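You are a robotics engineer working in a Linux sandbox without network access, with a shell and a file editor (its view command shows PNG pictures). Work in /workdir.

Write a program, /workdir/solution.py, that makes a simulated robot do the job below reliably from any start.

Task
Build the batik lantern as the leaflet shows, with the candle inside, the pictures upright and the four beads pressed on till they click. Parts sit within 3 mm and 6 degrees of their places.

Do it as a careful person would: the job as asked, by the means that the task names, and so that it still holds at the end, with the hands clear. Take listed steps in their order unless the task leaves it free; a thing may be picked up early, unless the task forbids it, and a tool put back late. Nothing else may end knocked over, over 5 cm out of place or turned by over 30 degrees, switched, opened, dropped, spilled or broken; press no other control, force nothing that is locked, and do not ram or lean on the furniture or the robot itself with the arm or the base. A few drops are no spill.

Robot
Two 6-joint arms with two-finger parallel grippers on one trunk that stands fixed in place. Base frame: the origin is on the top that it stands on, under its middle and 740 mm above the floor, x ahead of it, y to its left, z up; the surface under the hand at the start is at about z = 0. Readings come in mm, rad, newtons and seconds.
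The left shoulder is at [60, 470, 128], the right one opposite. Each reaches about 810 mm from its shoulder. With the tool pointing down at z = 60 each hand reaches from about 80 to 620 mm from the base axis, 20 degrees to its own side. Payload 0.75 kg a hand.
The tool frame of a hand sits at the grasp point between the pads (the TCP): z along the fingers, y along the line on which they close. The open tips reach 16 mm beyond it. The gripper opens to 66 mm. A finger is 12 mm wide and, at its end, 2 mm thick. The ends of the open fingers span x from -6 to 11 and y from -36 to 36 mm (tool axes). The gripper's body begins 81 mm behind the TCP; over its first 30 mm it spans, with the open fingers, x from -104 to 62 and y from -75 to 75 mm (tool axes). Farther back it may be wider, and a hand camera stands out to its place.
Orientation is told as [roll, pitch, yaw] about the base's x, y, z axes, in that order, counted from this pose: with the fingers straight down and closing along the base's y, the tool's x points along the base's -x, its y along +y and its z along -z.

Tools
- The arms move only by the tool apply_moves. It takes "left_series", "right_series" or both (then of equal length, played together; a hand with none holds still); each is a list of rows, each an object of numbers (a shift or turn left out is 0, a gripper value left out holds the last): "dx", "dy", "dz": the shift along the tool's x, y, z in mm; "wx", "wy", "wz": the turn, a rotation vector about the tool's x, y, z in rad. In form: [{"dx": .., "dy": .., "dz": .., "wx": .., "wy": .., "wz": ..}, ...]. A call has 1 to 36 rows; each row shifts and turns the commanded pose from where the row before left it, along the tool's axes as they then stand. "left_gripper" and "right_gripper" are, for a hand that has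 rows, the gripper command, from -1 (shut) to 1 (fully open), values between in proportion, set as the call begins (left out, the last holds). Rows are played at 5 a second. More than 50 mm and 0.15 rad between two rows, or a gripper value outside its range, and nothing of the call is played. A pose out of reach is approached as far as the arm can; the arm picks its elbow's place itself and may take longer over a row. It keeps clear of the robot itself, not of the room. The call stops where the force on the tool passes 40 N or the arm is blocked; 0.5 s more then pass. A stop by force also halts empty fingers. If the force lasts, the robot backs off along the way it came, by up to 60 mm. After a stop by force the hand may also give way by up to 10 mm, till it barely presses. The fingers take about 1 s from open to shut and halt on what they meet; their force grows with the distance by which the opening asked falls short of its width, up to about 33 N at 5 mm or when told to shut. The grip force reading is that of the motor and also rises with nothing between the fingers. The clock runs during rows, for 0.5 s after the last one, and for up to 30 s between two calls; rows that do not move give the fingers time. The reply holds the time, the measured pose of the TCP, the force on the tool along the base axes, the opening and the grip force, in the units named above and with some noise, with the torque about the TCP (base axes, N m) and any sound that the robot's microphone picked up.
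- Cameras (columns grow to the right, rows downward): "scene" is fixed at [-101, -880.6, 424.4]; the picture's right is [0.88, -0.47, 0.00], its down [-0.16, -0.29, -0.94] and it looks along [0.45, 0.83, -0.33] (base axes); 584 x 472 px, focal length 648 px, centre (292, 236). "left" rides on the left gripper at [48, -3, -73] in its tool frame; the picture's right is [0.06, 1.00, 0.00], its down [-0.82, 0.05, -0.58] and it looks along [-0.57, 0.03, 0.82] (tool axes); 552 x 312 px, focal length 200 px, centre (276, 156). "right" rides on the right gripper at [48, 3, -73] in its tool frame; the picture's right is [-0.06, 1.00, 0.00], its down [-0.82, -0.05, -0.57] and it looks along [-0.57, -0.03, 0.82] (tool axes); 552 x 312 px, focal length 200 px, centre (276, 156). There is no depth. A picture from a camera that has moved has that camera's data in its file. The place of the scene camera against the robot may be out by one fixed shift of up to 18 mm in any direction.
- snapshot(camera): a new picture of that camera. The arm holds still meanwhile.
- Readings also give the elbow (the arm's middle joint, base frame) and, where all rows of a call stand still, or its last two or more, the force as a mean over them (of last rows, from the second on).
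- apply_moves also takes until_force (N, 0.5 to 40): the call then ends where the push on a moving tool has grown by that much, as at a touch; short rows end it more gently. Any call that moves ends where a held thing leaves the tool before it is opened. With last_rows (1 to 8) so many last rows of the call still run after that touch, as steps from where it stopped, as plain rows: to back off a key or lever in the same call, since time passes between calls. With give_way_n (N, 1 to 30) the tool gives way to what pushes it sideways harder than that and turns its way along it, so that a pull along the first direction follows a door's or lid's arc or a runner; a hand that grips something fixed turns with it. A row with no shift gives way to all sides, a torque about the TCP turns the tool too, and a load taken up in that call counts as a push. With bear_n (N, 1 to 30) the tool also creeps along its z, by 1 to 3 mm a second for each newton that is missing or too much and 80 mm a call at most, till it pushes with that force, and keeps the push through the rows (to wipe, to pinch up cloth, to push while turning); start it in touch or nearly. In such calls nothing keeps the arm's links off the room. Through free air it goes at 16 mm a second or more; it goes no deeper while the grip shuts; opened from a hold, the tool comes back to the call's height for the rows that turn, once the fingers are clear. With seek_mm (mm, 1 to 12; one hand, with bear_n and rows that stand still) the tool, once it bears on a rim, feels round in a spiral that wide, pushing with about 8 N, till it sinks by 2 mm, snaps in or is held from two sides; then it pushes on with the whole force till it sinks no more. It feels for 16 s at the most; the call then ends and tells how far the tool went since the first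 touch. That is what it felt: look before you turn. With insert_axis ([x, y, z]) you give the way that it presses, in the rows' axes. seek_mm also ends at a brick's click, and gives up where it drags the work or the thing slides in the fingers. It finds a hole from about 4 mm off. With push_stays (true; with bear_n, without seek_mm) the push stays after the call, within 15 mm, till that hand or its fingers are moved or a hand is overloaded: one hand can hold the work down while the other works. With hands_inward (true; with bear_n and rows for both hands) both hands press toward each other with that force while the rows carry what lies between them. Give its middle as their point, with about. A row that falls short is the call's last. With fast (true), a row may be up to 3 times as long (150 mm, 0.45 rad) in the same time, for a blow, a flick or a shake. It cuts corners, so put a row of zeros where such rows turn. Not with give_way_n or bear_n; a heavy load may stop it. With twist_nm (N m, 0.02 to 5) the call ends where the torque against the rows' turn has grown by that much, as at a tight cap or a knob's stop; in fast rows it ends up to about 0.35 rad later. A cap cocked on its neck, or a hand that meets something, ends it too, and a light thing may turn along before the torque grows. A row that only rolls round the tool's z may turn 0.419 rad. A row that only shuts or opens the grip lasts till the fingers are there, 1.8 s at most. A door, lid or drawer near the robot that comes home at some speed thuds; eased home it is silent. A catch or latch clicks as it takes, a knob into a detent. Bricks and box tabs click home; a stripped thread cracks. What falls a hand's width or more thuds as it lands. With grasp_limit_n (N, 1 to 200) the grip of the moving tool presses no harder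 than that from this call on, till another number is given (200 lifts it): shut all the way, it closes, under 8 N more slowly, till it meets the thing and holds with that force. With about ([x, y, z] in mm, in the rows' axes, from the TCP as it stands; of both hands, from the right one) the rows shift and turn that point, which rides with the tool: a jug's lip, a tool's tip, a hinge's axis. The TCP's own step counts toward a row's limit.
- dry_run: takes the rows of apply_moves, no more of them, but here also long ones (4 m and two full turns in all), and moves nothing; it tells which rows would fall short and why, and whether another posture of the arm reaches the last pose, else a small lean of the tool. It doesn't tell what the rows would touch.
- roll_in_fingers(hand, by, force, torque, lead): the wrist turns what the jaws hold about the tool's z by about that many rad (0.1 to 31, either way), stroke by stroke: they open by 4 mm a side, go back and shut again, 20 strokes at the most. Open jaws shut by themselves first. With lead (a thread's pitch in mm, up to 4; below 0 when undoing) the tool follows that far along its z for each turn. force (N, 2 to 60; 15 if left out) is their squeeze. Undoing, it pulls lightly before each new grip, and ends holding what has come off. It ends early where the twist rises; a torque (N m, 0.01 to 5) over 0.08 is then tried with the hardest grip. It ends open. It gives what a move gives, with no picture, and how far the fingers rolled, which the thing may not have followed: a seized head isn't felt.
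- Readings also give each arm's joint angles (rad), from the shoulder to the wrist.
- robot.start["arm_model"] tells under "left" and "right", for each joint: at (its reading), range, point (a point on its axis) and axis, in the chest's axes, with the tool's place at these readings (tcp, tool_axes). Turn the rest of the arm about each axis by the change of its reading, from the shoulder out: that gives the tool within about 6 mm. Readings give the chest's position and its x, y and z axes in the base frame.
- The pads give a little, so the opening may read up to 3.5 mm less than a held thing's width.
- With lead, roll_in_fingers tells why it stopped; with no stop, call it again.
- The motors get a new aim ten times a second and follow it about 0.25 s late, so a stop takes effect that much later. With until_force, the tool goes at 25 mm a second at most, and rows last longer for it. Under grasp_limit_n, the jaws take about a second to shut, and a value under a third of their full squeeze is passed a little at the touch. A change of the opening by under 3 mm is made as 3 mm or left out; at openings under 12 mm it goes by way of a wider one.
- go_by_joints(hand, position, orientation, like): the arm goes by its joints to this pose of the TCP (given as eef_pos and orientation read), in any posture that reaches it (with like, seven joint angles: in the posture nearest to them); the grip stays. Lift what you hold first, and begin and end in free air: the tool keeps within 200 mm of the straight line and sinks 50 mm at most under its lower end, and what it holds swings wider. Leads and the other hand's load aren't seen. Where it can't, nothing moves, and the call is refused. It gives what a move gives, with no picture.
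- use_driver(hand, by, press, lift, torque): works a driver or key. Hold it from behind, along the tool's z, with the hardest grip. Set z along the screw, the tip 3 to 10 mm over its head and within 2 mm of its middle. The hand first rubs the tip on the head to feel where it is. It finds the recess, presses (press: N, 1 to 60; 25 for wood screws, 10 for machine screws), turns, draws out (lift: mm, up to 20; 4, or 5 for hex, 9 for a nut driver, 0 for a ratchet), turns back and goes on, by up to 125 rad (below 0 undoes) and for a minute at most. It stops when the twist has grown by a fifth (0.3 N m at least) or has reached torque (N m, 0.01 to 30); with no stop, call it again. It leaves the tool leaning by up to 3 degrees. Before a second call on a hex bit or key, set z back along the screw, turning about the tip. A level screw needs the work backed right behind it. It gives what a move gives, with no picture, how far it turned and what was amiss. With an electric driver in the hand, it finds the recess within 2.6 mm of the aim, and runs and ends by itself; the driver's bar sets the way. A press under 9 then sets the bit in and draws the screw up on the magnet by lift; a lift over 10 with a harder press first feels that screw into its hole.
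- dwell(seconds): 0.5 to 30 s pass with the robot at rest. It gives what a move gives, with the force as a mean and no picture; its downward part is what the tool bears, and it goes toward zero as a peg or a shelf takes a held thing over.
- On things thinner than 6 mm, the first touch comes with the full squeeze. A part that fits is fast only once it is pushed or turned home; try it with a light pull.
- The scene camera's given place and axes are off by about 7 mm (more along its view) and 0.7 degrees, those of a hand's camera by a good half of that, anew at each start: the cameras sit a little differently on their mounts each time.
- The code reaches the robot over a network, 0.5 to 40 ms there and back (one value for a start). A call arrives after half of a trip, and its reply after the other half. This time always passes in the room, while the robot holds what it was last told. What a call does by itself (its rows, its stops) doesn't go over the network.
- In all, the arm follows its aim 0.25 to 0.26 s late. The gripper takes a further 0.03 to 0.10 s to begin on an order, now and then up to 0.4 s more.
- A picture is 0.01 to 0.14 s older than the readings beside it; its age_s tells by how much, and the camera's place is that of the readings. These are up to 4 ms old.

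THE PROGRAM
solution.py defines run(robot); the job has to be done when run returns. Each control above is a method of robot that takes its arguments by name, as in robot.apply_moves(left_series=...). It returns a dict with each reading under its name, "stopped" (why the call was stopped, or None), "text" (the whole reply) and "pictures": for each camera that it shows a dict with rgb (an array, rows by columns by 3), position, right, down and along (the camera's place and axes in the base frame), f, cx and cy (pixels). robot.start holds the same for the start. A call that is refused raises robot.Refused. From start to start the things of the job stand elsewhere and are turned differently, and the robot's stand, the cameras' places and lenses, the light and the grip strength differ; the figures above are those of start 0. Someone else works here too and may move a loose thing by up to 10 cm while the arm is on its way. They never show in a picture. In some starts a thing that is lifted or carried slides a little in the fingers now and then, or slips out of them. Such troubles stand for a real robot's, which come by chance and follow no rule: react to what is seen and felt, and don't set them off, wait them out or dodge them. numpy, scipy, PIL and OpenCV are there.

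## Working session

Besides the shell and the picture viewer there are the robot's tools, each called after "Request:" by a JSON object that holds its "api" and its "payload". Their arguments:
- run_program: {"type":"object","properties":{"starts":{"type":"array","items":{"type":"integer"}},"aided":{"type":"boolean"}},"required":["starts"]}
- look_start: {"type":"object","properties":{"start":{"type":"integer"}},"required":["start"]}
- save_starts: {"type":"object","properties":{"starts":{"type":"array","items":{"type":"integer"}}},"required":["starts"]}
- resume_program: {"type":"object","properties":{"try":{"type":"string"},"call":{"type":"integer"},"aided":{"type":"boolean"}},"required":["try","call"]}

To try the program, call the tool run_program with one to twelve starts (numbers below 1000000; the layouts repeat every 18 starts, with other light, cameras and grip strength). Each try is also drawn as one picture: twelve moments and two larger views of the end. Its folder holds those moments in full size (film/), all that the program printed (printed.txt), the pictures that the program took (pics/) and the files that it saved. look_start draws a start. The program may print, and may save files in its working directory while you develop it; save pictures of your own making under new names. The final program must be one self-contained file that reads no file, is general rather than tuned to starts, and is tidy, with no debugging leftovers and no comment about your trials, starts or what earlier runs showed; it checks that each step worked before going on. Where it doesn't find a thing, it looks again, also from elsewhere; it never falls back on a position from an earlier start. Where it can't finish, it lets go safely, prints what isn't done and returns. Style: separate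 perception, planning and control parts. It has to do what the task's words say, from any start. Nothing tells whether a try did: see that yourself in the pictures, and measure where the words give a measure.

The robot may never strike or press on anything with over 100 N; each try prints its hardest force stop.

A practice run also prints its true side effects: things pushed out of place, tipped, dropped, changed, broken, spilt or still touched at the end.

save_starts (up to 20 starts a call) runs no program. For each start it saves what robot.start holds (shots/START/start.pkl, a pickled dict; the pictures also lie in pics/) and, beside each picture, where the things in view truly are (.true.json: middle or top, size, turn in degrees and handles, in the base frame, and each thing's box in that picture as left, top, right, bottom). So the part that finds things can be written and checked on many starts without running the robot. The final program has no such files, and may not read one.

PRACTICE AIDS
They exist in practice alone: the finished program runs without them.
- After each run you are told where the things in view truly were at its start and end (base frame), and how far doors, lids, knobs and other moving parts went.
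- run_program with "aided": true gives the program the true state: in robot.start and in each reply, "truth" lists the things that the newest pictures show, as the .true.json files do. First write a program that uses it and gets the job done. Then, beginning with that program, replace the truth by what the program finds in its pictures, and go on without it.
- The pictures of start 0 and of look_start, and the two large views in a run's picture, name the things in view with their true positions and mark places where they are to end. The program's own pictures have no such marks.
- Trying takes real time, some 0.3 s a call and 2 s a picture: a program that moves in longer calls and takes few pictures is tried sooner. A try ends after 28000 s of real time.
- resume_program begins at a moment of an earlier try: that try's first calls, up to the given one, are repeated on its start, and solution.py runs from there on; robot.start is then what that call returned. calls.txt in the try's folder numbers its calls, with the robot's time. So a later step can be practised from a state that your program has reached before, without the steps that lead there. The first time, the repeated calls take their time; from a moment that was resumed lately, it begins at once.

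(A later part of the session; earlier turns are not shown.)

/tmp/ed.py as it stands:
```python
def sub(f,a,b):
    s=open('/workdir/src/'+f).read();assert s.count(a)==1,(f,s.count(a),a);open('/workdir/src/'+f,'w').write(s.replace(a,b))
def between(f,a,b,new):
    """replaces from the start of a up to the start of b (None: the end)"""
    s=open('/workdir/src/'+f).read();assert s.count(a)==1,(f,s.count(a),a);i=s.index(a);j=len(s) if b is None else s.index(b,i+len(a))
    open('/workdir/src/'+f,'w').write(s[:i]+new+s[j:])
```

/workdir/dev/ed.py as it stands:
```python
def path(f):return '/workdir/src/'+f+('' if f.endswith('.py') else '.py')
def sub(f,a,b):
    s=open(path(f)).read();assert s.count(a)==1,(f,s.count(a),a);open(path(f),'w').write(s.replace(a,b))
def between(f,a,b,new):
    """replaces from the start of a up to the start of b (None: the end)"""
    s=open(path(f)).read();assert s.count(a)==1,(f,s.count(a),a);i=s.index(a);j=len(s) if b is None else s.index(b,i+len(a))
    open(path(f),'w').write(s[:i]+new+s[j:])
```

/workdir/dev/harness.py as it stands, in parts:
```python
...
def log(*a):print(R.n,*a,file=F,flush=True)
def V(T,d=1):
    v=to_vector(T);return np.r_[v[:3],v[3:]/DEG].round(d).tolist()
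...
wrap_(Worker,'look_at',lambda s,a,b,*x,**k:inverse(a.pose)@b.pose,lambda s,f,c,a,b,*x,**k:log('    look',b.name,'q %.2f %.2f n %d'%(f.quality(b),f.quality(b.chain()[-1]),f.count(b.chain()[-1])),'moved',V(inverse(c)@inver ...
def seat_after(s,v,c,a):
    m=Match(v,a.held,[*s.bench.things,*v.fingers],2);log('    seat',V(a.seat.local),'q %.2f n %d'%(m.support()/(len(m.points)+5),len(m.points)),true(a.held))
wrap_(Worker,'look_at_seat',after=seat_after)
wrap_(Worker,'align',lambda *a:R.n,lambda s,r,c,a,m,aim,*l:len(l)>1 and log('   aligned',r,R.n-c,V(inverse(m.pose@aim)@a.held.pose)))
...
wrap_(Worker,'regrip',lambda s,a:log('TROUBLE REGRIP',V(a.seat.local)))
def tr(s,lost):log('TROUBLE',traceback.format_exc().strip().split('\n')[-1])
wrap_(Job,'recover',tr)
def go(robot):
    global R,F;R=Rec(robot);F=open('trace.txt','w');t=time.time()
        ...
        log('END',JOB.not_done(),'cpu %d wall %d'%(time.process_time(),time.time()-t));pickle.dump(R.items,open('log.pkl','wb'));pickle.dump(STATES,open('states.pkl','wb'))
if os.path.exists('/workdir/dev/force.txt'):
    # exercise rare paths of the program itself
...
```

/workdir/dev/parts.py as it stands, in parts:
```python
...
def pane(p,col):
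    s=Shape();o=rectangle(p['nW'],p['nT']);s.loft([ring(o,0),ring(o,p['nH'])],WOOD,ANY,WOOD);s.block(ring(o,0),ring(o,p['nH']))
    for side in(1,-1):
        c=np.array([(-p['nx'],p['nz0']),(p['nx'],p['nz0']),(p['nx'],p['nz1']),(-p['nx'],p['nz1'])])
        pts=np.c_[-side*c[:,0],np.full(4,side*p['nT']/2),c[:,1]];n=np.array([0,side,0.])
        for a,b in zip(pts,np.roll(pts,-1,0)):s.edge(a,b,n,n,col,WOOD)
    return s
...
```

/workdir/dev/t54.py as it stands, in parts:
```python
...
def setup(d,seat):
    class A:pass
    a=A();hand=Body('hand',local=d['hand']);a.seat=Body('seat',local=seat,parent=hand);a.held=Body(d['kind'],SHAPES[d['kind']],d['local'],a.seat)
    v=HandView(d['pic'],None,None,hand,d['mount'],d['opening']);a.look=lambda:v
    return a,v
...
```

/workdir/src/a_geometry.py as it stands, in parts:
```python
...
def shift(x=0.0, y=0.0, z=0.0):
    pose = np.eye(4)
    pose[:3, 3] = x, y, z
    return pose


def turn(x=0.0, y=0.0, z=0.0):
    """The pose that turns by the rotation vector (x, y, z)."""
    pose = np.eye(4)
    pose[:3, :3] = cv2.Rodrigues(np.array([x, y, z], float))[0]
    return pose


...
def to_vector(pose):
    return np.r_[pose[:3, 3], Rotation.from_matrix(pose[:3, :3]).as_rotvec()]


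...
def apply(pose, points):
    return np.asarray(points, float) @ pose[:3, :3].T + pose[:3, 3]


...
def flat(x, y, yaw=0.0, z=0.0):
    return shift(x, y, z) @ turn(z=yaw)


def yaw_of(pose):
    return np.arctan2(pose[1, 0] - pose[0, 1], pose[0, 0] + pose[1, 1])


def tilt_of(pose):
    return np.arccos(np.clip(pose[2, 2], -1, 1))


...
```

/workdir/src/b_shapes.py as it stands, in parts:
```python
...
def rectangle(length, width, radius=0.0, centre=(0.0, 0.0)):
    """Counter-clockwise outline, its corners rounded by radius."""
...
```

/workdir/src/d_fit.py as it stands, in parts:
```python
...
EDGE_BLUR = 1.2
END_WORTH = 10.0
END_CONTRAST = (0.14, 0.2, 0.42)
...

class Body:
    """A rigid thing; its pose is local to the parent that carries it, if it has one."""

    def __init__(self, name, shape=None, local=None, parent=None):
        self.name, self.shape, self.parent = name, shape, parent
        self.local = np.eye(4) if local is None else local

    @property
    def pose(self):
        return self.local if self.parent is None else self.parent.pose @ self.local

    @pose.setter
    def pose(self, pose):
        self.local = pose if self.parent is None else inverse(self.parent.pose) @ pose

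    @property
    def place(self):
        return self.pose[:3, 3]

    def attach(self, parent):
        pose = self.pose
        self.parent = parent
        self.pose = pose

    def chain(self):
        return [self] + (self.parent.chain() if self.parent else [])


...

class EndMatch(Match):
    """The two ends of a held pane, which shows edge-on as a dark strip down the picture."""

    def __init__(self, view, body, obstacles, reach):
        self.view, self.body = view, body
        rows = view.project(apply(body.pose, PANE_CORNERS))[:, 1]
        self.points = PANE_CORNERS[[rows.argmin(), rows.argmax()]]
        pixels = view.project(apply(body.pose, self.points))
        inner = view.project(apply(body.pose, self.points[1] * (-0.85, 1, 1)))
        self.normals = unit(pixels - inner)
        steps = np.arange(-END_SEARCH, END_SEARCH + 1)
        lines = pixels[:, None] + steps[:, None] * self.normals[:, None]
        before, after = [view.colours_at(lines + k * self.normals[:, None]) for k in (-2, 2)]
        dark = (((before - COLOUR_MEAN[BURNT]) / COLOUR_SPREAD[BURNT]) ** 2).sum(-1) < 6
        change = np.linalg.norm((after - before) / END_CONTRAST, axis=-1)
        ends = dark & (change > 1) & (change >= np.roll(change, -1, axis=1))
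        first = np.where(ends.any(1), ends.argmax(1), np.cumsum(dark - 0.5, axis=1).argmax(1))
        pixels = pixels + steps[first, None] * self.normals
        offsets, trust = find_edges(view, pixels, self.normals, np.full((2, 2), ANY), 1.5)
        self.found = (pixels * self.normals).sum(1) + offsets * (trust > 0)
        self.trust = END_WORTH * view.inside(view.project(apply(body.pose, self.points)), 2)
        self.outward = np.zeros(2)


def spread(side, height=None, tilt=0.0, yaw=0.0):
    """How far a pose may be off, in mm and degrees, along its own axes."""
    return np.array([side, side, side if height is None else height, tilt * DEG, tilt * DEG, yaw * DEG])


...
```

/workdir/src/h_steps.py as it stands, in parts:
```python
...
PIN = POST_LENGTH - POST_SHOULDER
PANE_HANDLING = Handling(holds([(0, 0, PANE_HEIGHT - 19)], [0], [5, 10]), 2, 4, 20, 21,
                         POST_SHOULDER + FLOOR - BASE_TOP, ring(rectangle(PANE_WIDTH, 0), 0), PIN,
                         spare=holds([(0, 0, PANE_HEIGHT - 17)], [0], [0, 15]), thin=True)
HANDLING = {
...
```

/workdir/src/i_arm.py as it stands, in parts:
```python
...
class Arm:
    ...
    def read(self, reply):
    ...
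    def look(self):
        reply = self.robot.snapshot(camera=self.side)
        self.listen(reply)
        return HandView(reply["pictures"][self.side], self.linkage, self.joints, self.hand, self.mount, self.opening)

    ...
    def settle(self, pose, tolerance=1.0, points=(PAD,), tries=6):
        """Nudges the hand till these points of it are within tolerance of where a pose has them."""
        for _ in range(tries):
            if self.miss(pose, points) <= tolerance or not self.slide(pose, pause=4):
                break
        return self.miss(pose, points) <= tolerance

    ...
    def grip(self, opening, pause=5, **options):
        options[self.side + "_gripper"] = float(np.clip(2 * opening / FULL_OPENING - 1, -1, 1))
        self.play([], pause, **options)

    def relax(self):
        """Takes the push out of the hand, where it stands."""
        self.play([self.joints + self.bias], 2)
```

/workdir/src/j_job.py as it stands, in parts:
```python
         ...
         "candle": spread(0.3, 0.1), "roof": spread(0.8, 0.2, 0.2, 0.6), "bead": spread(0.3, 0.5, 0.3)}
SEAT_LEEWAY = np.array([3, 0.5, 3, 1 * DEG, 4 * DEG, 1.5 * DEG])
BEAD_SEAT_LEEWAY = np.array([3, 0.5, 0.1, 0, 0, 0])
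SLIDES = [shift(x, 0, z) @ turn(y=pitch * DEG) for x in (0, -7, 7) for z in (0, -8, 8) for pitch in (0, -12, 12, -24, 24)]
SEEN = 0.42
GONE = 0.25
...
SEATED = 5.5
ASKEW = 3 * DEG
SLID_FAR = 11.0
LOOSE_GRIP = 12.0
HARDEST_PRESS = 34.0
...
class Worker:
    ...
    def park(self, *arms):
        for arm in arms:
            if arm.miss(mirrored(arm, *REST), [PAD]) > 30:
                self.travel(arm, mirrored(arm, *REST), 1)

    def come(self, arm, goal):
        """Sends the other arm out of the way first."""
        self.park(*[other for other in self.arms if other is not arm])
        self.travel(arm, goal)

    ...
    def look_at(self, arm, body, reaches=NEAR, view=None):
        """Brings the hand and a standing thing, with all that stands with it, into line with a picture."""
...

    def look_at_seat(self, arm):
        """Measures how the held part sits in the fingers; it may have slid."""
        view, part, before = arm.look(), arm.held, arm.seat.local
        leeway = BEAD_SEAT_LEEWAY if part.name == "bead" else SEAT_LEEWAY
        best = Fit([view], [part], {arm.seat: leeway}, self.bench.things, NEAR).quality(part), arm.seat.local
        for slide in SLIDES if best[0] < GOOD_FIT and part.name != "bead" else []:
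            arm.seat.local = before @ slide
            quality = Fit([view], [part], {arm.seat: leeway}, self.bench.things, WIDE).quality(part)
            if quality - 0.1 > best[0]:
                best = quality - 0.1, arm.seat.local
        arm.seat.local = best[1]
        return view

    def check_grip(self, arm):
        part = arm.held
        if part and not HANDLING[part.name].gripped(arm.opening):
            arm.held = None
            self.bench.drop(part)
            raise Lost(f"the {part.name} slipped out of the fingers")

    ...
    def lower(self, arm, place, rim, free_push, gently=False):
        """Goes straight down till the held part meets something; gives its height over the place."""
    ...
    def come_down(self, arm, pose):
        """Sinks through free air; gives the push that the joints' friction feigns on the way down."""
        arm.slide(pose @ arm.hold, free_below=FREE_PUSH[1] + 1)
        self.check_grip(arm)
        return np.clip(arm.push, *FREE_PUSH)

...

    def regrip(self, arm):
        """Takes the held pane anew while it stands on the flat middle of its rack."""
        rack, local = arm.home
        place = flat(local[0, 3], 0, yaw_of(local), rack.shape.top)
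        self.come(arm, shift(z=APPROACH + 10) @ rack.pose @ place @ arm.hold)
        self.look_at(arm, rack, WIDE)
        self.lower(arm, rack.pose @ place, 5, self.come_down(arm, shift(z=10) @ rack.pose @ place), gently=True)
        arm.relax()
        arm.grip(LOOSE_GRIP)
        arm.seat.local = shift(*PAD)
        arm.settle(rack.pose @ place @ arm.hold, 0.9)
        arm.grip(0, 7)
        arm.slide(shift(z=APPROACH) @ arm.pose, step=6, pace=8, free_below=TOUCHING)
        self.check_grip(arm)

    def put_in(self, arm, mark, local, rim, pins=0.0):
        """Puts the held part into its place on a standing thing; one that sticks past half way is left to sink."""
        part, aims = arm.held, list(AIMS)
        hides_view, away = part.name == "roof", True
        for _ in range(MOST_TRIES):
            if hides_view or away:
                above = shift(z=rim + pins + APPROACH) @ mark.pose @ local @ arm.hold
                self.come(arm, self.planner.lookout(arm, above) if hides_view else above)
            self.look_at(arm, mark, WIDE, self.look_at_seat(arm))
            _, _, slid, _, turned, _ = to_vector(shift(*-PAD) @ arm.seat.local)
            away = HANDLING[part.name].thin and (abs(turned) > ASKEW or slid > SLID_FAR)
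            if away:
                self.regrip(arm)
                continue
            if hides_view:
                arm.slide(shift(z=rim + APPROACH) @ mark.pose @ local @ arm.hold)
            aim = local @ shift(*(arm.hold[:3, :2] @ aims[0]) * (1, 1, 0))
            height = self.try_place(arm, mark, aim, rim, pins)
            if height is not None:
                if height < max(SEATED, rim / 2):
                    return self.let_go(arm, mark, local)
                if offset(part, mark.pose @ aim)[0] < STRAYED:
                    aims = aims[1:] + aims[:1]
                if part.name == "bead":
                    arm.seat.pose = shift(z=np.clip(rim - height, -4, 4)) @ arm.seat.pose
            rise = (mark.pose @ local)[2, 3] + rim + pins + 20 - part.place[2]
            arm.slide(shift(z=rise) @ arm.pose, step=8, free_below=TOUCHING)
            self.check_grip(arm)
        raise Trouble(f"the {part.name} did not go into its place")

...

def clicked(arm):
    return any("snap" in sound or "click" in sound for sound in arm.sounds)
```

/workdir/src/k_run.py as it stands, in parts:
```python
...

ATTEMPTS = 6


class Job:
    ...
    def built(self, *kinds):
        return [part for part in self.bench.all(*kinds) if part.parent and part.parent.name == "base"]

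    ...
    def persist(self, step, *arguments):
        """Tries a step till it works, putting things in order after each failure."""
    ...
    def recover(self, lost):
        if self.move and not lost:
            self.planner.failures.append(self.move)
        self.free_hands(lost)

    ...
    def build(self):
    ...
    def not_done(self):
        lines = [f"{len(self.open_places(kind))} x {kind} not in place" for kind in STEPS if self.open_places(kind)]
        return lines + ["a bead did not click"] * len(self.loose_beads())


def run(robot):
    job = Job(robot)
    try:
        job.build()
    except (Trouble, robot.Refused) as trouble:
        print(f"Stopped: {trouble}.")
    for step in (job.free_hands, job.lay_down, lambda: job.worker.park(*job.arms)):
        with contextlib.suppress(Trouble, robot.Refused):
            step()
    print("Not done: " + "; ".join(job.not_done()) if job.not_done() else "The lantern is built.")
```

```bash
cd /workdir/dev && cat > /tmp/e.py <<'EOF'
import sys;sys.path.insert(0,'/workdir/dev')
from ed import *
sub('j_job','''SEAT_LEEWAY = np.array([3, 0.5, 3, 1 * DEG, 4 * DEG, 1.5 * DEG])
BEAD_SEAT_LEEWAY = np.array([3, 0.5, 0.1, 0, 0, 0])
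SLIDES = [shift(x, 0, z) @ turn(y=pitch * DEG) for x in (0, -7, 7) for z in (0, -8, 8) for pitch in (0, -12, 12, -24, 24)]
''','')
between('j_job','    def look_at_seat(self, arm):','    def check_grip','''    def look_at_seat(self, arm, regripped=False):
        """Measures how the held part sits in the fingers; it may have slid."""
        view = arm.look()
        if not (HANDLING[arm.held.name].thin and find_pane_seat(view, arm.held, regripped)):
            find_seat(view, arm.held, self.bench.things)
        return view

''')
EOF
cat ed.py; grep -n "Perception, part" ../src/*.py
```

```text
def path(f):return '/workdir/src/'+f+('' if f.endswith('.py') else '.py')
def sub(f,a,b):
    s=open(path(f)).read();assert s.count(a)==1,(f,s.count(a),a);open(path(f),'w').write(s.replace(a,b))
def between(f,a,b,new):
    """replaces from the start of a up to the start of b (None: the end)"""
    s=open(path(f)).read();assert s.count(a)==1,(f,s.count(a),a);i=s.index(a);j=len(s) if b is None else s.index(b,i+len(a))
    open(path(f),'w').write(s[:i]+new+s[j:])
../src/b_shapes.py:3:# Perception, part 1: what the parts look like
../src/d_fit.py:3:# Perception, part 2: pictures, and the fit of shapes to them
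../src/e_search.py:3:# Perception, part 3: the search for things on the table, by their colours seen from above
../src/f_linkage.py:3:# Perception, part 4: where the hands truly are
../src/g_bench.py:3:# Perception, part 5: the things on the bench
```

```bash
cd /workdir && cat src/f_linkage.py src/h_plan.py
```

```text
# ======================================================================================
# Perception, part 4: where the hands truly are
# ======================================================================================

JOINT_AXES = np.eye(3)[[2, 1, 1, 2, 1, 2]]
JOINT_LOW = np.array([-3.0, -1.55, 0.16, -2.95, 0.2, -2.95])
JOINT_HIGH = np.array([3.0, 1.38, 2.8, 2.95, 2.12, 2.95])
ERROR_SPREAD = np.r_[np.full(6, 3 * DEG), np.full(6, 1 * DEG), spread(0.8, tilt=0.4, yaw=0.4)]
READING_SPREAD = spread(0.5, tilt=0.15, yaw=0.15)


def adjoint(pose):
    """Carries a small shift and turn from the axes of a pose to those of its parent."""
    result = np.zeros((6, 6))
    result[:3, :3] = result[3:, 3:] = pose[:3, :3]
    result[:3, 3:] = np.cross(pose[:3, 3], pose[:3, :3].T).T
    return result


class Linkage:
    """One arm's joints: waist, upper arm from the vertical, elbow bend, roll, pitch and spin.

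    Its errors are the joints' offsets, their sag under the hand's weight, and the hand's seat.
    """

    def __init__(self, start, side):
        model = start["arm_model"][side]
        points = apply(from_axes(start["chest axes"], start["chest position"]), [*model["point"], model["tcp"]])
        upper, fore, hand = np.linalg.norm(points[[3, 5, 7]] - points[[1, 3, 5]], axis=1)
        self.shoulder = points[1]
        self.lengths = np.array([0, upper, fore, 0, 0, hand])
        self.errors = np.zeros(len(ERROR_SPREAD))

    def frames(self, joints):
        """The pose at each joint, and the tool's."""
        poses = [shift(*self.shoulder)]
        for axis, angle, length in zip(JOINT_AXES, joints, self.lengths):
            poses.append(poses[-1] @ turn(*axis * angle) @ shift(z=length))
        return poses

    def pose(self, joints):
        return self.frames(joints)[-1]

    def joints(self, pose):
        """The joint angles with the elbow up; out of reach, the bend comes out below zero."""
        upper, fore, hand = self.lengths[[1, 2, 5]]
        wrist = pose[:3, 3] - hand * pose[:3, 2] - self.shoulder
        cosine = (wrist @ wrist - upper ** 2 - fore ** 2) / (2 * upper * fore)
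        bend = np.arccos(np.clip(cosine, -1, 1))
        waist = np.arctan2(wrist[1], wrist[0])
        lean = np.arctan2(np.hypot(*wrist[:2]), wrist[2]) - np.arctan2(fore * np.sin(bend), upper + fore * cosine)
        rest = (turn(z=waist) @ turn(y=lean + bend)).T[:3, :3] @ pose[:3, :3]
        return np.array([waist, lean, bend - max(cosine - 1, 0), np.arctan2(rest[1, 2], rest[0, 2]),
                         np.arccos(np.clip(rest[2, 2], -1, 1)), np.arctan2(rest[2, 1], -rest[2, 0])])

    def twists(self, joints):
        """How each joint shifts and turns the world's origin, and the hand's weight's lever on it."""
        frames = self.frames(joints)
        axes = np.array([frame[:3, :3] @ axis for frame, axis in zip(frames, JOINT_AXES)])
        shifts = np.cross([frame[:3, 3] for frame in frames[:6]], axes)
        levers = (shifts + np.cross(axes, apply(frames[-1], (0, 0, -110))))[:, 2] / 500
        return np.c_[shifts, axes].T, levers

    def offsets(self, joints):
        return self.errors[:6] + self.errors[6:12] * self.twists(joints)[1]

    def true_pose(self, joints):
        return self.pose(joints + self.offsets(joints)) @ from_vector(self.errors[12:])

    def readings_for(self, pose):
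        """The joint readings at which the hand truly has a pose."""
        joints = self.joints(pose @ inverse(from_vector(self.errors[12:])))
        return joints - self.offsets(joints)

    def slopes(self, joints):
        """How the hand shifts and turns, in its own axes, with each of the errors."""
        twists, levers = self.twists(joints + self.offsets(joints))
        twists = adjoint(inverse(self.true_pose(joints))) @ twists
        return np.c_[twists, twists * levers, np.eye(6)]


class Sighting:
    """A thing that stands on the table, as one picture shows it from the hand."""

    def __init__(self, view, body, fit):
        self.linkage, self.joints, self.body = view.linkage, view.joints, body
        self.view, self.quality = id(view), fit.quality(body, view)
        information, pull = fit.evidence(body, view)
        self.seen = inverse(view.hand.pose) @ body.pose
        self.offset = np.linalg.solve(information + np.diag(spread(30, tilt=10, yaw=10) ** -2.0), pull)
        carry = adjoint(inverse(self.seen)) * READING_SPREAD
        self.information = np.linalg.solve(3 * np.eye(6) + information @ carry @ carry.T, information)

    def error(self):
        now = inverse(self.linkage.true_pose(self.joints)) @ self.body.pose
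        return self.offset - to_vector(inverse(self.seen) @ now)

    def misfit(self):
        error = self.error()
        return float(np.sqrt(max(error @ self.information @ error, 0)))


class Calibration:
    """Finds both arms' errors, and the places of standing things, from many sightings."""

    def __init__(self, linkages):
        self.linkages, self.sightings = linkages, []

    def release(self, body):
        """The body moves on; what was seen of it still tells about the arms."""
        former = Body(body.name, local=body.pose)
        for sighting in self.sightings:
            if sighting.body is body:
                sighting.body = former

    def solve(self, widths=(4,)):
        size = len(ERROR_SPREAD)
        bodies = list(dict.fromkeys(sighting.body for sighting in self.sightings))
        stiffness = np.r_[np.tile(ERROR_SPREAD, 2), np.tile([30, 30, 0.2], len(bodies))] ** -2.0
        for width in widths:
            information = np.diag(stiffness)
            pull = -stiffness * np.r_[np.concatenate([k.errors for k in self.linkages]), np.zeros(3 * len(bodies))]
            for sighting in self.sightings:
                index = np.r_[size * self.linkages.index(sighting.linkage) + np.arange(size),
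                              2 * size + 3 * bodies.index(sighting.body) + np.arange(3)]
                slopes = np.c_[-adjoint(inverse(sighting.seen)) @ sighting.linkage.slopes(sighting.joints),
                               np.eye(6)[:, [0, 1, 5]]]
                error = sighting.error()
                weighted = slopes.T @ sighting.information / (1 + error @ sighting.information @ error / width ** 2)
                information[np.ix_(index, index)] += weighted @ slopes
                pull[index] += weighted @ error
            change = np.linalg.solve(information, pull)
            for k, linkage in enumerate(self.linkages):
                linkage.errors = linkage.errors + change[size * k:size * (k + 1)]
            for body, step in zip(bodies, change[2 * size:].reshape(-1, 3)):
                body.local = body.local @ flat(*step)

# ======================================================================================
# Planning, part 1: where a hand can be, and its ways
# ======================================================================================

ROOM = 22.0
GUARD = (113.0, 22.0, 82.0)    # radius, bottom and top of the drum round its foot that an arm keeps out of


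def hand_pose(point, yaw=0.0, tilt=0.0):
    """The hand with its pads at a point; it looks along the yaw, and tilt swings its tips that way."""
    return shift(*point) @ turn(z=yaw) @ turn(y=-tilt) @ TOOL_DOWN @ shift(*-PAD)


@functools.cache
def hand_points(opening):
    """Points on the outside of the hand, in the tool's axes."""
    points = []
    for z in (16, 10, 3, -5, -14, -24, -34, -44, -56, -68):
        back, front = max(-7 + 0.363 * z, -27), 12 - 0.2 * z + 10 * (z < -40)
        inner, outer = 1.5 - 0.1 * z, min(8.9 - 0.45 * z, 33)
        points += [(x, side * (opening / 2 + y), z) for x in np.linspace(back, front, 4)
                   for y in (inner, outer) for side in (1, -1)]
    points += [(x, y, -81) for x in np.linspace(-104, 62, 13) for y in np.linspace(-75, 75, 12)]
    points += [(x, y, -66) for x in (36, 60) for y in (-14, 0, 14)]
    points += [(x, y, z) for x in (-104, -20, 62) for y in (-75, 0, 75) for z in (-110, -150)]
    points += [(x, y, z) for x, y in circle(55, count=8) for z in (-190, -235)]
    return np.array(points)


def box_points(shape):
    """Points all through the boxes round a shape."""
    grids = [itertools.product(*[np.linspace(a, b, int((b - a) / 14) + 2) for a, b in zip(*box)]) for box in shape.boxes]
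    return np.array([point for grid in grids for point in grid])


def clearance(points, obstacles, least=60.0):
    """How near points come to any of the obstacles, if that is less than least."""
    places = np.array([body.place for body in obstacles]).reshape(-1, 3)
    distances = np.linalg.norm(places - np.clip(places, points.min(0), points.max(0)), axis=1)
    for body, distance in zip(obstacles, distances):
        if distance < body.shape.radius + least:
            least = min(least, distance_to(body, points).min())
    return least


def joint_room(joints):
    return np.minimum(joints - JOINT_LOW, JOINT_HIGH - joints).min()


def strain(linkage, poses):
    """How awkward poses are for an arm: nothing for easy ones, infinite out of reach."""
    worst = 0.0
    for pose in poses:
        joints = linkage.readings_for(pose)
        if joint_room(joints) < 0:
            return np.inf
        worst = max(worst, 8 * max(0.6 - joints[2], 0) ** 2 + 8 * max(0.25 - joint_room(joints), 0)
                    + 3 * max(0.6 - joints[4], 0))
    return worst


def guard_room(linkage, pose, points):
    """How far points of the hand are from the arm's guard, as its motors reckon."""
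    if np.linalg.norm(pose[:2, 3] - linkage.shoulder[:2]) > 280:
        return np.inf
    radius, bottom, top = GUARD
    x, y, z = (apply(linkage.pose(linkage.readings_for(pose)), points) - linkage.shoulder * (1, 1, 0)).T
    return np.max([np.hypot(x, y) - radius, bottom - z, z - top], axis=0).min()


def trouble_at(linkage, pose, rise, opening, obstacles):
    """What speaks against the hand coming to a pose in a straight line; rise leads to where that begins."""
    steps = [shift(*share * rise) @ pose for share in (0, 1 / 3, 1)]
    cost = strain(linkage, steps[::2])
    if cost == np.inf:
        return cost
    wrist = apply(pose, (0, 0, -linkage.lengths[-1]))
    outward = unit((wrist - linkage.shoulder) * (1, 1, 0))
    forearm = [wrist - back * outward + aside * np.cross(outward, UP) for back in (60, 110, 160) for aside in (-50, 50)]
    points = hand_points(opening)
    room = clearance(np.vstack([*[apply(step, points) for step in steps], *forearm]), obstacles, 30)
    guard = min(guard_room(linkage, step, points) for step in steps)
    if room < 1.5 or guard < -4:
        return np.inf
    return cost + 6 / room + 0.25 * max(14 - guard, 0) + 0.06 * pose[:3, 0] @ outward


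def raised(linkage, pose, height):
    """A pose lifted to a height and, where that is out of reach, drawn toward the shoulder and turned."""
    pose = shift(z=max(height - pose[2, 3], 0)) @ pose
    inward = unit((linkage.shoulder - pose[:3, 3]) * (1, 1, 0))
    for _ in range(40):
        if linkage.readings_for(pose)[2] > 0.25:
            break
        pose = shift(*6 * inward) @ pose
    joints = linkage.readings_for(pose)
    return pose if joint_room(joints) > 0.02 else linkage.true_pose(np.clip(joints, JOINT_LOW + 0.02, JOINT_HIGH - 0.02))


def detours(linkage, first, last):
    """Lists of poses to pass between two, the shortest first."""
    yield []
    high = max(first[2, 3], last[2, 3])
    for aside in [None, (60, 0), (0, 110), (130, 0), (90, 130), (-60, 0), (0, 220)]:
        for height in np.arange(high, max(high, 330) + 1, 25):
            vias = [raised(linkage, pose, height) for pose in (first, last)]
            if aside:
                middle = linkage.true_pose(sum(map(linkage.readings_for, vias)) / 2)
                middle = shift(aside[0], aside[1] * np.sign(linkage.shoulder[1])) @ middle
                vias.insert(1, raised(linkage, middle, height))
            yield vias


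def route(linkage, first, last, points, obstacles):
    """Poses between two by which these points of the hand pass all obstacles."""
    def room_at(pose):
        world = apply(pose, points)
        return min(clearance(world, obstacles), world[:, 2].min(), guard_room(linkage, pose, points) + 6)

    def spare_room(stops):
        for a, b in zip(stops, stops[1:]):
            for joints in np.linspace(a, b, int(np.abs(b - a).max() / 0.04) + 2)[1:]:
                pose = linkage.true_pose(joints)
                needed = [room - 2 + 0.15 * np.linalg.norm(pose[:2, 3] - end[:2, 3]) + 15 * gap(pose, end)[1]
                          for end, room in ends]
                yield room_at(pose) - min(ROOM, *needed)

    ends = [(pose, room_at(pose)) for pose in (first, last)]
    best, most = None, -ROOM / 2
    for vias in detours(linkage, first, last):
        stops = [linkage.readings_for(pose) for pose in (first, *vias, last)]
        least = np.inf if min(map(joint_room, stops[1:])) >= 0 else -np.inf
        for spare in spare_room(stops):
            least = min(least, spare)
            if least <= most:
                break
        else:
            best, most = vias, least
            if most >= 0:
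                break
    if best is None:
        raise Trouble("there is no free way for the arm")
    return best
```

```bash
cd /workdir/dev && cat load.py x_dev_solution.py && cat >> /tmp/e.py <<'EOF'
s=open(path('d_fit')).read()
i=s.index('class EndMatch');j=s.index('def spread(')
cls=s[i:j]
sub('d_fit',cls,'')
between('d_fit','END_WORTH = 10.0','\n\nclass Body','')
open(path('g_seat'),'w').write('''
# ======================================================================================
# Perception, part 6: how a held part sits in the fingers
# ======================================================================================

SEAT_LEEWAY = np.array([3, 0.5, 3, 1 * DEG, 4 * DEG, 1.5 * DEG])
BEAD_LEEWAY = np.array([3, 0.5, 0.1, 0, 0, 0])
SIDEWAYS = np.array([0, 0.5, 0, 1 * DEG, 0, 1.5 * DEG])
LENGTHWAYS = np.array([1, 0, 6, 0, 2 * DEG, 0])
LENGTHWAYS_REGRIPPED = np.array([12, 0, 1.5, 0, 0.3 * DEG, 0])
SLIDES = [shift(x, 0, z) @ turn(y=pitch * DEG)
          for x in (0, -7, 7) for z in (0, -8, 8) for pitch in (0, -12, 12, -24, 24)]
PANE_CORNERS = np.array([(x, 0, z + PANE_HEIGHT / 2) for x, z in rectangle(PANE_WIDTH, PANE_HEIGHT)])
PANE_SEEN = 0.45
END_WORTH = 10.0
END_CONTRAST = (0.14, 0.2, 0.42)
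END_SEARCH = 28


'''+cls+'''def find_pane_seat(view, pane, regripped):
    """Moves a held pane's seat sideways by the pane's faces, lengthways by its ends; tells whether that fits."""
    seat, before = pane.parent, pane.parent.local
    Fit([view], [pane], {seat: SIDEWAYS}, [], NEAR)
    Fit([view], [pane], {seat: LENGTHWAYS_REGRIPPED if regripped else LENGTHWAYS}, [], (40, 20, 8, 2), match=EndMatch)
    fits = Fit([view], [pane], {seat: SIDEWAYS}, [], NEAR).quality(pane) > PANE_SEEN
    if not fits:
        seat.local = before
    return fits


def find_seat(view, part, obstacles):
    """Moves a held part's seat to where the part's outline fits, trying larger slides if small ones do not do."""
    seat, before = part.parent, part.parent.local
    leeway = BEAD_LEEWAY if part.name == "bead" else SEAT_LEEWAY
    best = Fit([view], [part], {seat: leeway}, obstacles, NEAR).quality(part), seat.local
    for slide in SLIDES if best[0] < GOOD_FIT and part.name != "bead" else []:
        seat.local = before @ slide
        quality = Fit([view], [part], {seat: leeway}, obstacles, WIDE).quality(part)
        if quality - 0.1 > best[0]:
            best = quality - 0.1, seat.local
    seat.local = best[1]
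''')
between('j_job','    def regrip(self, arm):','    def put_in','''    def regrip(self, arm):
        """Takes the held pane anew while it stands on the flat middle of its rack."""
        rack, local = arm.home
        place = flat(local[0, 3], 0, yaw_of(local), rack.shape.top)
        self.come(arm, shift(z=APPROACH + 10) @ rack.pose @ place @ arm.hold)
        self.look_at(arm, rack, WIDE)
        self.lower(arm, rack.pose @ place, 5, self.come_down(arm, shift(z=10) @ rack.pose @ place), gently=True)
        stand = flat(*arm.held.place[:2], yaw_of(arm.held.pose), rack.shape.top)
        arm.relax()
        arm.grip(LOOSE_GRIP)
        arm.seat.local = shift(*PAD)
        arm.settle(stand @ arm.hold, 0.9)
        arm.grip(0, 7)
        arm.slide(shift(z=APPROACH) @ arm.pose, step=6, pace=8, free_below=TOUCHING)
        self.check_grip(arm)
        self.look_at_seat(arm, regripped=True)

''')
sub('j_job','''            _, _, slid, _, turned, _ = to_vector(shift(*-PAD) @ arm.seat.local)
            away = HANDLING[part.name].thin and (abs(turned) > ASKEW or slid > SLID_FAR)
''','''            away = HANDLING[part.name].thin and askew(arm.seat)
''')
sub('j_job','''def clicked(arm):''','''def askew(seat):
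    """Whether a pane has slid or turned so far in the fingers that it has to be taken anew."""
    along, _, down, _, turned, _ = np.abs(to_vector(shift(*-PAD) @ seat.local))
    return bool(np.any(np.array([along, down, turned]) > ASKEW))


def clicked(arm):''')
sub('j_job','''ASKEW = 3 * DEG
SLID_FAR = 11.0
''','''ASKEW = (9.0, 11.0, 4 * DEG)
''')
sub('h_steps','[0], [5, 10]), 2, 4, 20, 21,','[0], [5]), 2, 4, 20, 21,')
sub('h_steps','[0], [0, 15]), thin=True)','[0], [0, 10, 15]), thin=True)')
EOF
python /tmp/e.py; cat > t60.py <<'EOF'
from t54 import *
E=[];fb=0
for seq in S:
    seat=seq[0]['seat'];regrip=seq[0]['run'][:3]=='039' and np.allclose(seat,shift(*PAD));k=0
    for d in seq:
        a,v=setup(d,seat)
        if not find_pane_seat(v,a.held,regrip):find_seat(v,a.held,[]);fb+=1;print('fallback',d['run'],d['n'])
        regrip=False;seat=a.seat.local
        if d['off'] is None or (d['run']=='034_start17' and d['n']>400):continue
        Pp=a.held.pose;e=(apply(Pp,(0,0,52))-d['truth']['centre']-d['off']*(1,1,0))@Pp[:3,:3]
        E.append((*e,tilt_of(Pp)/DEG-d['truth']['tilt']))
        if k<1 and (abs(e[0])>2.8 or abs(e[2])>2.5 or abs(E[-1][3])>2 or askew(a.seat)):k+=1;print('   ',d['run'],d['n'],np.round(E[-1],1),V(seat),d['truth']['tilt'],askew(a.seat))
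E=np.array(E);print(E.mean(0),np.sqrt((E**2).mean(0)),(abs(E)>2.5).sum(0),len(E))
EOF
export OMP_NUM_THREADS=1 OPENBLAS_NUM_THREADS=1; python t60.py; grep -n "^PAD" ../src/*.py
```

```text
"""loads src/*.py into one namespace"""
import glob,sys,os,pickle
_g=globals()
for _f in sorted(glob.glob('/workdir/src/*.py')):
    exec(compile(open(_f).read(),_f,'exec'),_g)
np.set_printoptions(precision=2,suppress=True,linewidth=200)
def cam_pose(p): return from_axes([p['right'],p['down'],p['along']],p['position'])
def read_pose(r,h):
    T=shift(*r[h+'_eef_pos']);T[:3,:3]=Rotation.from_euler('xyz',r[h+'_orientation']).as_matrix();return T@TOOL_DOWN
def draw(view,matches,scale=3,crop=None,rgb=None):
    im=(np.clip(view.image*np.array(TABLE_GREEN),0,255)).astype(np.uint8)[...,::-1]
    im=cv2.resize(im,None,fx=scale,fy=scale,interpolation=cv2.INTER_CUBIC)
    for m in matches:
        if m.view is not view or not len(m.points):continue
        px=view.project(apply(m.body.pose,m.points));e=m.errors()
        for p,ee,t in zip(px,e,m.trust):
            c=(0,255,0) if t>0.4 and abs(ee)<0.9 else (0,0,255) if t>0.4 else (255,0,255)
            cv2.circle(im,tuple(np.round(((p+0.5)*scale-0.5)*16).astype(int)),14,c,-1,cv2.LINE_AA,4)
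    if crop: im=im[crop[1]*scale:crop[3]*scale,crop[0]*scale:crop[2]*scale]
    return im
import sys
sys.path.insert(0,'/workdir/dev')
from harness import go as run
    034_start35 259 [-0.   0.6  3.3 -0.2] [3.7, 0.1, 13.4, 0.3, -0.2, 0.1] 1 False
    035_start20 253 [ 0.9 -0.1 -0.7  2.3] [3.9, -0.2, 12.5, 0.3, -2.1, -0.1] 0 False
    035_start24 407 [-0.1 -0.5  6.3  0.7] [3.9, 0.5, 7.1, 0.7, -0.4, -0.3] 1 False
    035_start26 390 [-3.5  0.   2.7 -2.8] [4.1, 0.2, 14.9, -0.8, 0.2, 0.4] 4 False
    035_start27 447 [ 0.8  2.6 -1.1  0.3] [3.8, -0.0, -6.5, -0.4, -0.1, -0.0] 0 True
    039_start11 409 [ 0.6  0.  -0.4 -0.7] [-0.4, -0.1, 11.4, 0.1, -5.5, 0.1] 7 True
fallback 039_start11 414
fallback 039_start11 416
    039_start11 436 [ -6.    0.9   0.8 -12.1] [-4.0, -0.2, 8.1, 0.4, -8.2, 0.3] 20 True
    039_start11 452 [ 0.7  0.9  1.  -0.2] [-14.2, -0.1, 12.0, 0.1, -0.0, 0.1] 1 True
    039_start11 543 [-5.1 -0.9  1.5 -6.6] [-1.1, -0.6, 10.1, 1.7, -9.4, 0.3] 19 True
    039_start11 582 [ 0.2  0.2 -0.4  2.4] [-1.7, -0.1, 13.9, 0.1, -1.7, 0.1] 0 False
    039_start5 256 [-0.3  0.4  1.1  2.8] [1.5, -0.1, 11.9, 0.2, 2.7, 0.0] 0 False
    039_start5 304 [ 2.4 -1.  -0.9  2.7] [1.3, -0.3, 14.2, 0.2, -2.8, -0.3] 0 False
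[-0.39  0.04  0.32  0.15] [1.16 0.65 1.02 1.28] [ 8  1  6 10] 425
../src/c_parts.py:16:PAD = np.array([3.8, 0.0, 12.0])
```

```bash
cd /workdir/dev && cat > /tmp/e.py <<'EOF'
import sys;sys.path.insert(0,'/workdir/dev')
from ed import *
sub('j_job','''    along, _, down, _, turned, _ = np.abs(to_vector(shift(*-PAD) @ seat.local))
    return bool(np.any(np.array([along, down, turned]) > ASKEW))
''','''    along, _, outward, _, turned, _ = to_vector(shift(*-PAD) @ seat.local)
    return abs(along) > OFF_CENTRE or outward > SLID_FAR or abs(turned) > ASKEW
''')
sub('j_job','''ASKEW = (9.0, 11.0, 4 * DEG)
''','''OFF_CENTRE = 9.0
SLID_FAR = 11.0
ASKEW = 4 * DEG
''')
between('k_run','def run(robot):',None,'''def run(robot):
    job = Job(robot)
    try:
        job.build()
    except FAILURES + (robot.Refused,) as trouble:
        print(f"Stopped: {trouble}.")
    for step in (job.free_hands, job.lay_down, lambda: job.worker.park(*job.arms)):
        with contextlib.suppress(*FAILURES, robot.Refused):
            step()
    print("Not done: " + "; ".join(job.not_done()) if job.not_done() else "The lantern is built.")
''')
sub('k_run','ATTEMPTS = 6\n','ATTEMPTS = 6\nFAILURES = (Trouble, ArithmeticError, LookupError, ValueError, cv2.error)\n')
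EOF
python /tmp/e.py; sed -i 's/after=seat_after)/after=seat_after)/; s/def seat_after(s,v,c,a):/def seat_after(s,v,c,a,**k):/' harness.py; python -c "
import numpy as np;print(np.linalg.LinAlgError.__mro__)"; export OMP_NUM_THREADS=1 OPENBLAS_NUM_THREADS=1; (python t27.py 0 0 1 2 3 4 5 6 7 8 > /tmp/a.txt 2>&1 & python t27.py 0 9 10 11 12 13 14 15 16 17 > /tmp/b.txt 2>&1; wait); cat /tmp/a.txt /tmp/b.txt
```

```text
(<class 'numpy.linalg.LinAlgError'>, <class 'ValueError'>, <class 'Exception'>, <class 'BaseException'>, <class 'object'>)
0 34s [175. -48. -45.] 18 
1 34s [175. -48. -45.] 16 
2 31s [175. -48. -45.] 15 
3 37s [175. -48. -45.] 15 beL 3.3 t34
4 28s [175. -35. -60.] 15 caR 2.0 t12
5 18s [175. -48. -30.] 15 caR 1.8 t0
6 33s [175. -48. -45.] 16 beR 1.9 t34
7 38s [175. -48. -30.] 18 beL 3.4 t34>[450. 200.]
8 32s [175. -35. -60.] 16 
9 29s [175. -48. -45.] 15 beL 1.7 t24
10 34s [175. -35. -60.] 15 
11 39s [175. -35.  30.] 18 caL 2.8 t34
12 33s [183. -56. -57.] 15 
13 29s [175. -35. -60.] 15 
14 28s [175. -48. -45.] 15 caL 2.1 t24
15 31s [230. -48.  15.] 17 beL 1.9 t34
16 30s [175. -35. -60.] 16 
17 30s [175. -35.  15.] 16 caL 2.8 t0
```

```bash
cd /workdir/dev && cat > /tmp/e.py <<'EOF'
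import sys;sys.path.insert(0,'/workdir/dev')
from ed import *
between('k_run','    def persist(self','    def recover','''    def persist(self, step, *arguments):
        """Tries a step till it works, putting things in order after each failure."""
        failure = None
        for _ in range(ATTEMPTS):
            try:
                if failure:
                    self.recover(isinstance(failure, Lost))
                self.move = None
                return step(*arguments)
            except Trouble as trouble:
                print(f"Trouble: {trouble}.")
                failure = trouble
        raise failure

''')
EOF
python /tmp/e.py; sed -i 's/FAILURES/MISHAPS/g' ../src/k_run.py; python - <<'EOF'
s=open('/workdir/dev/harness.py').read()
s=s.replace("def tr(s,lost):log('TROUBLE',traceback.format_exc().strip().split('\\n')[-1])\nwrap_(Job,'recover',tr)","def pr(*a):\n    print(*a)\n    if 'Trouble' in a[0] or 'Stopped' in a[0]:log('TROUBLE',a[0][9:])\nload.print=pr")
open('/workdir/dev/harness.py','w').write(s)
EOF
grep -n "load.print" harness.py; touch force.txt; ./build.sh dev
```

```text
78:load.print=pr
3 solution.py
```

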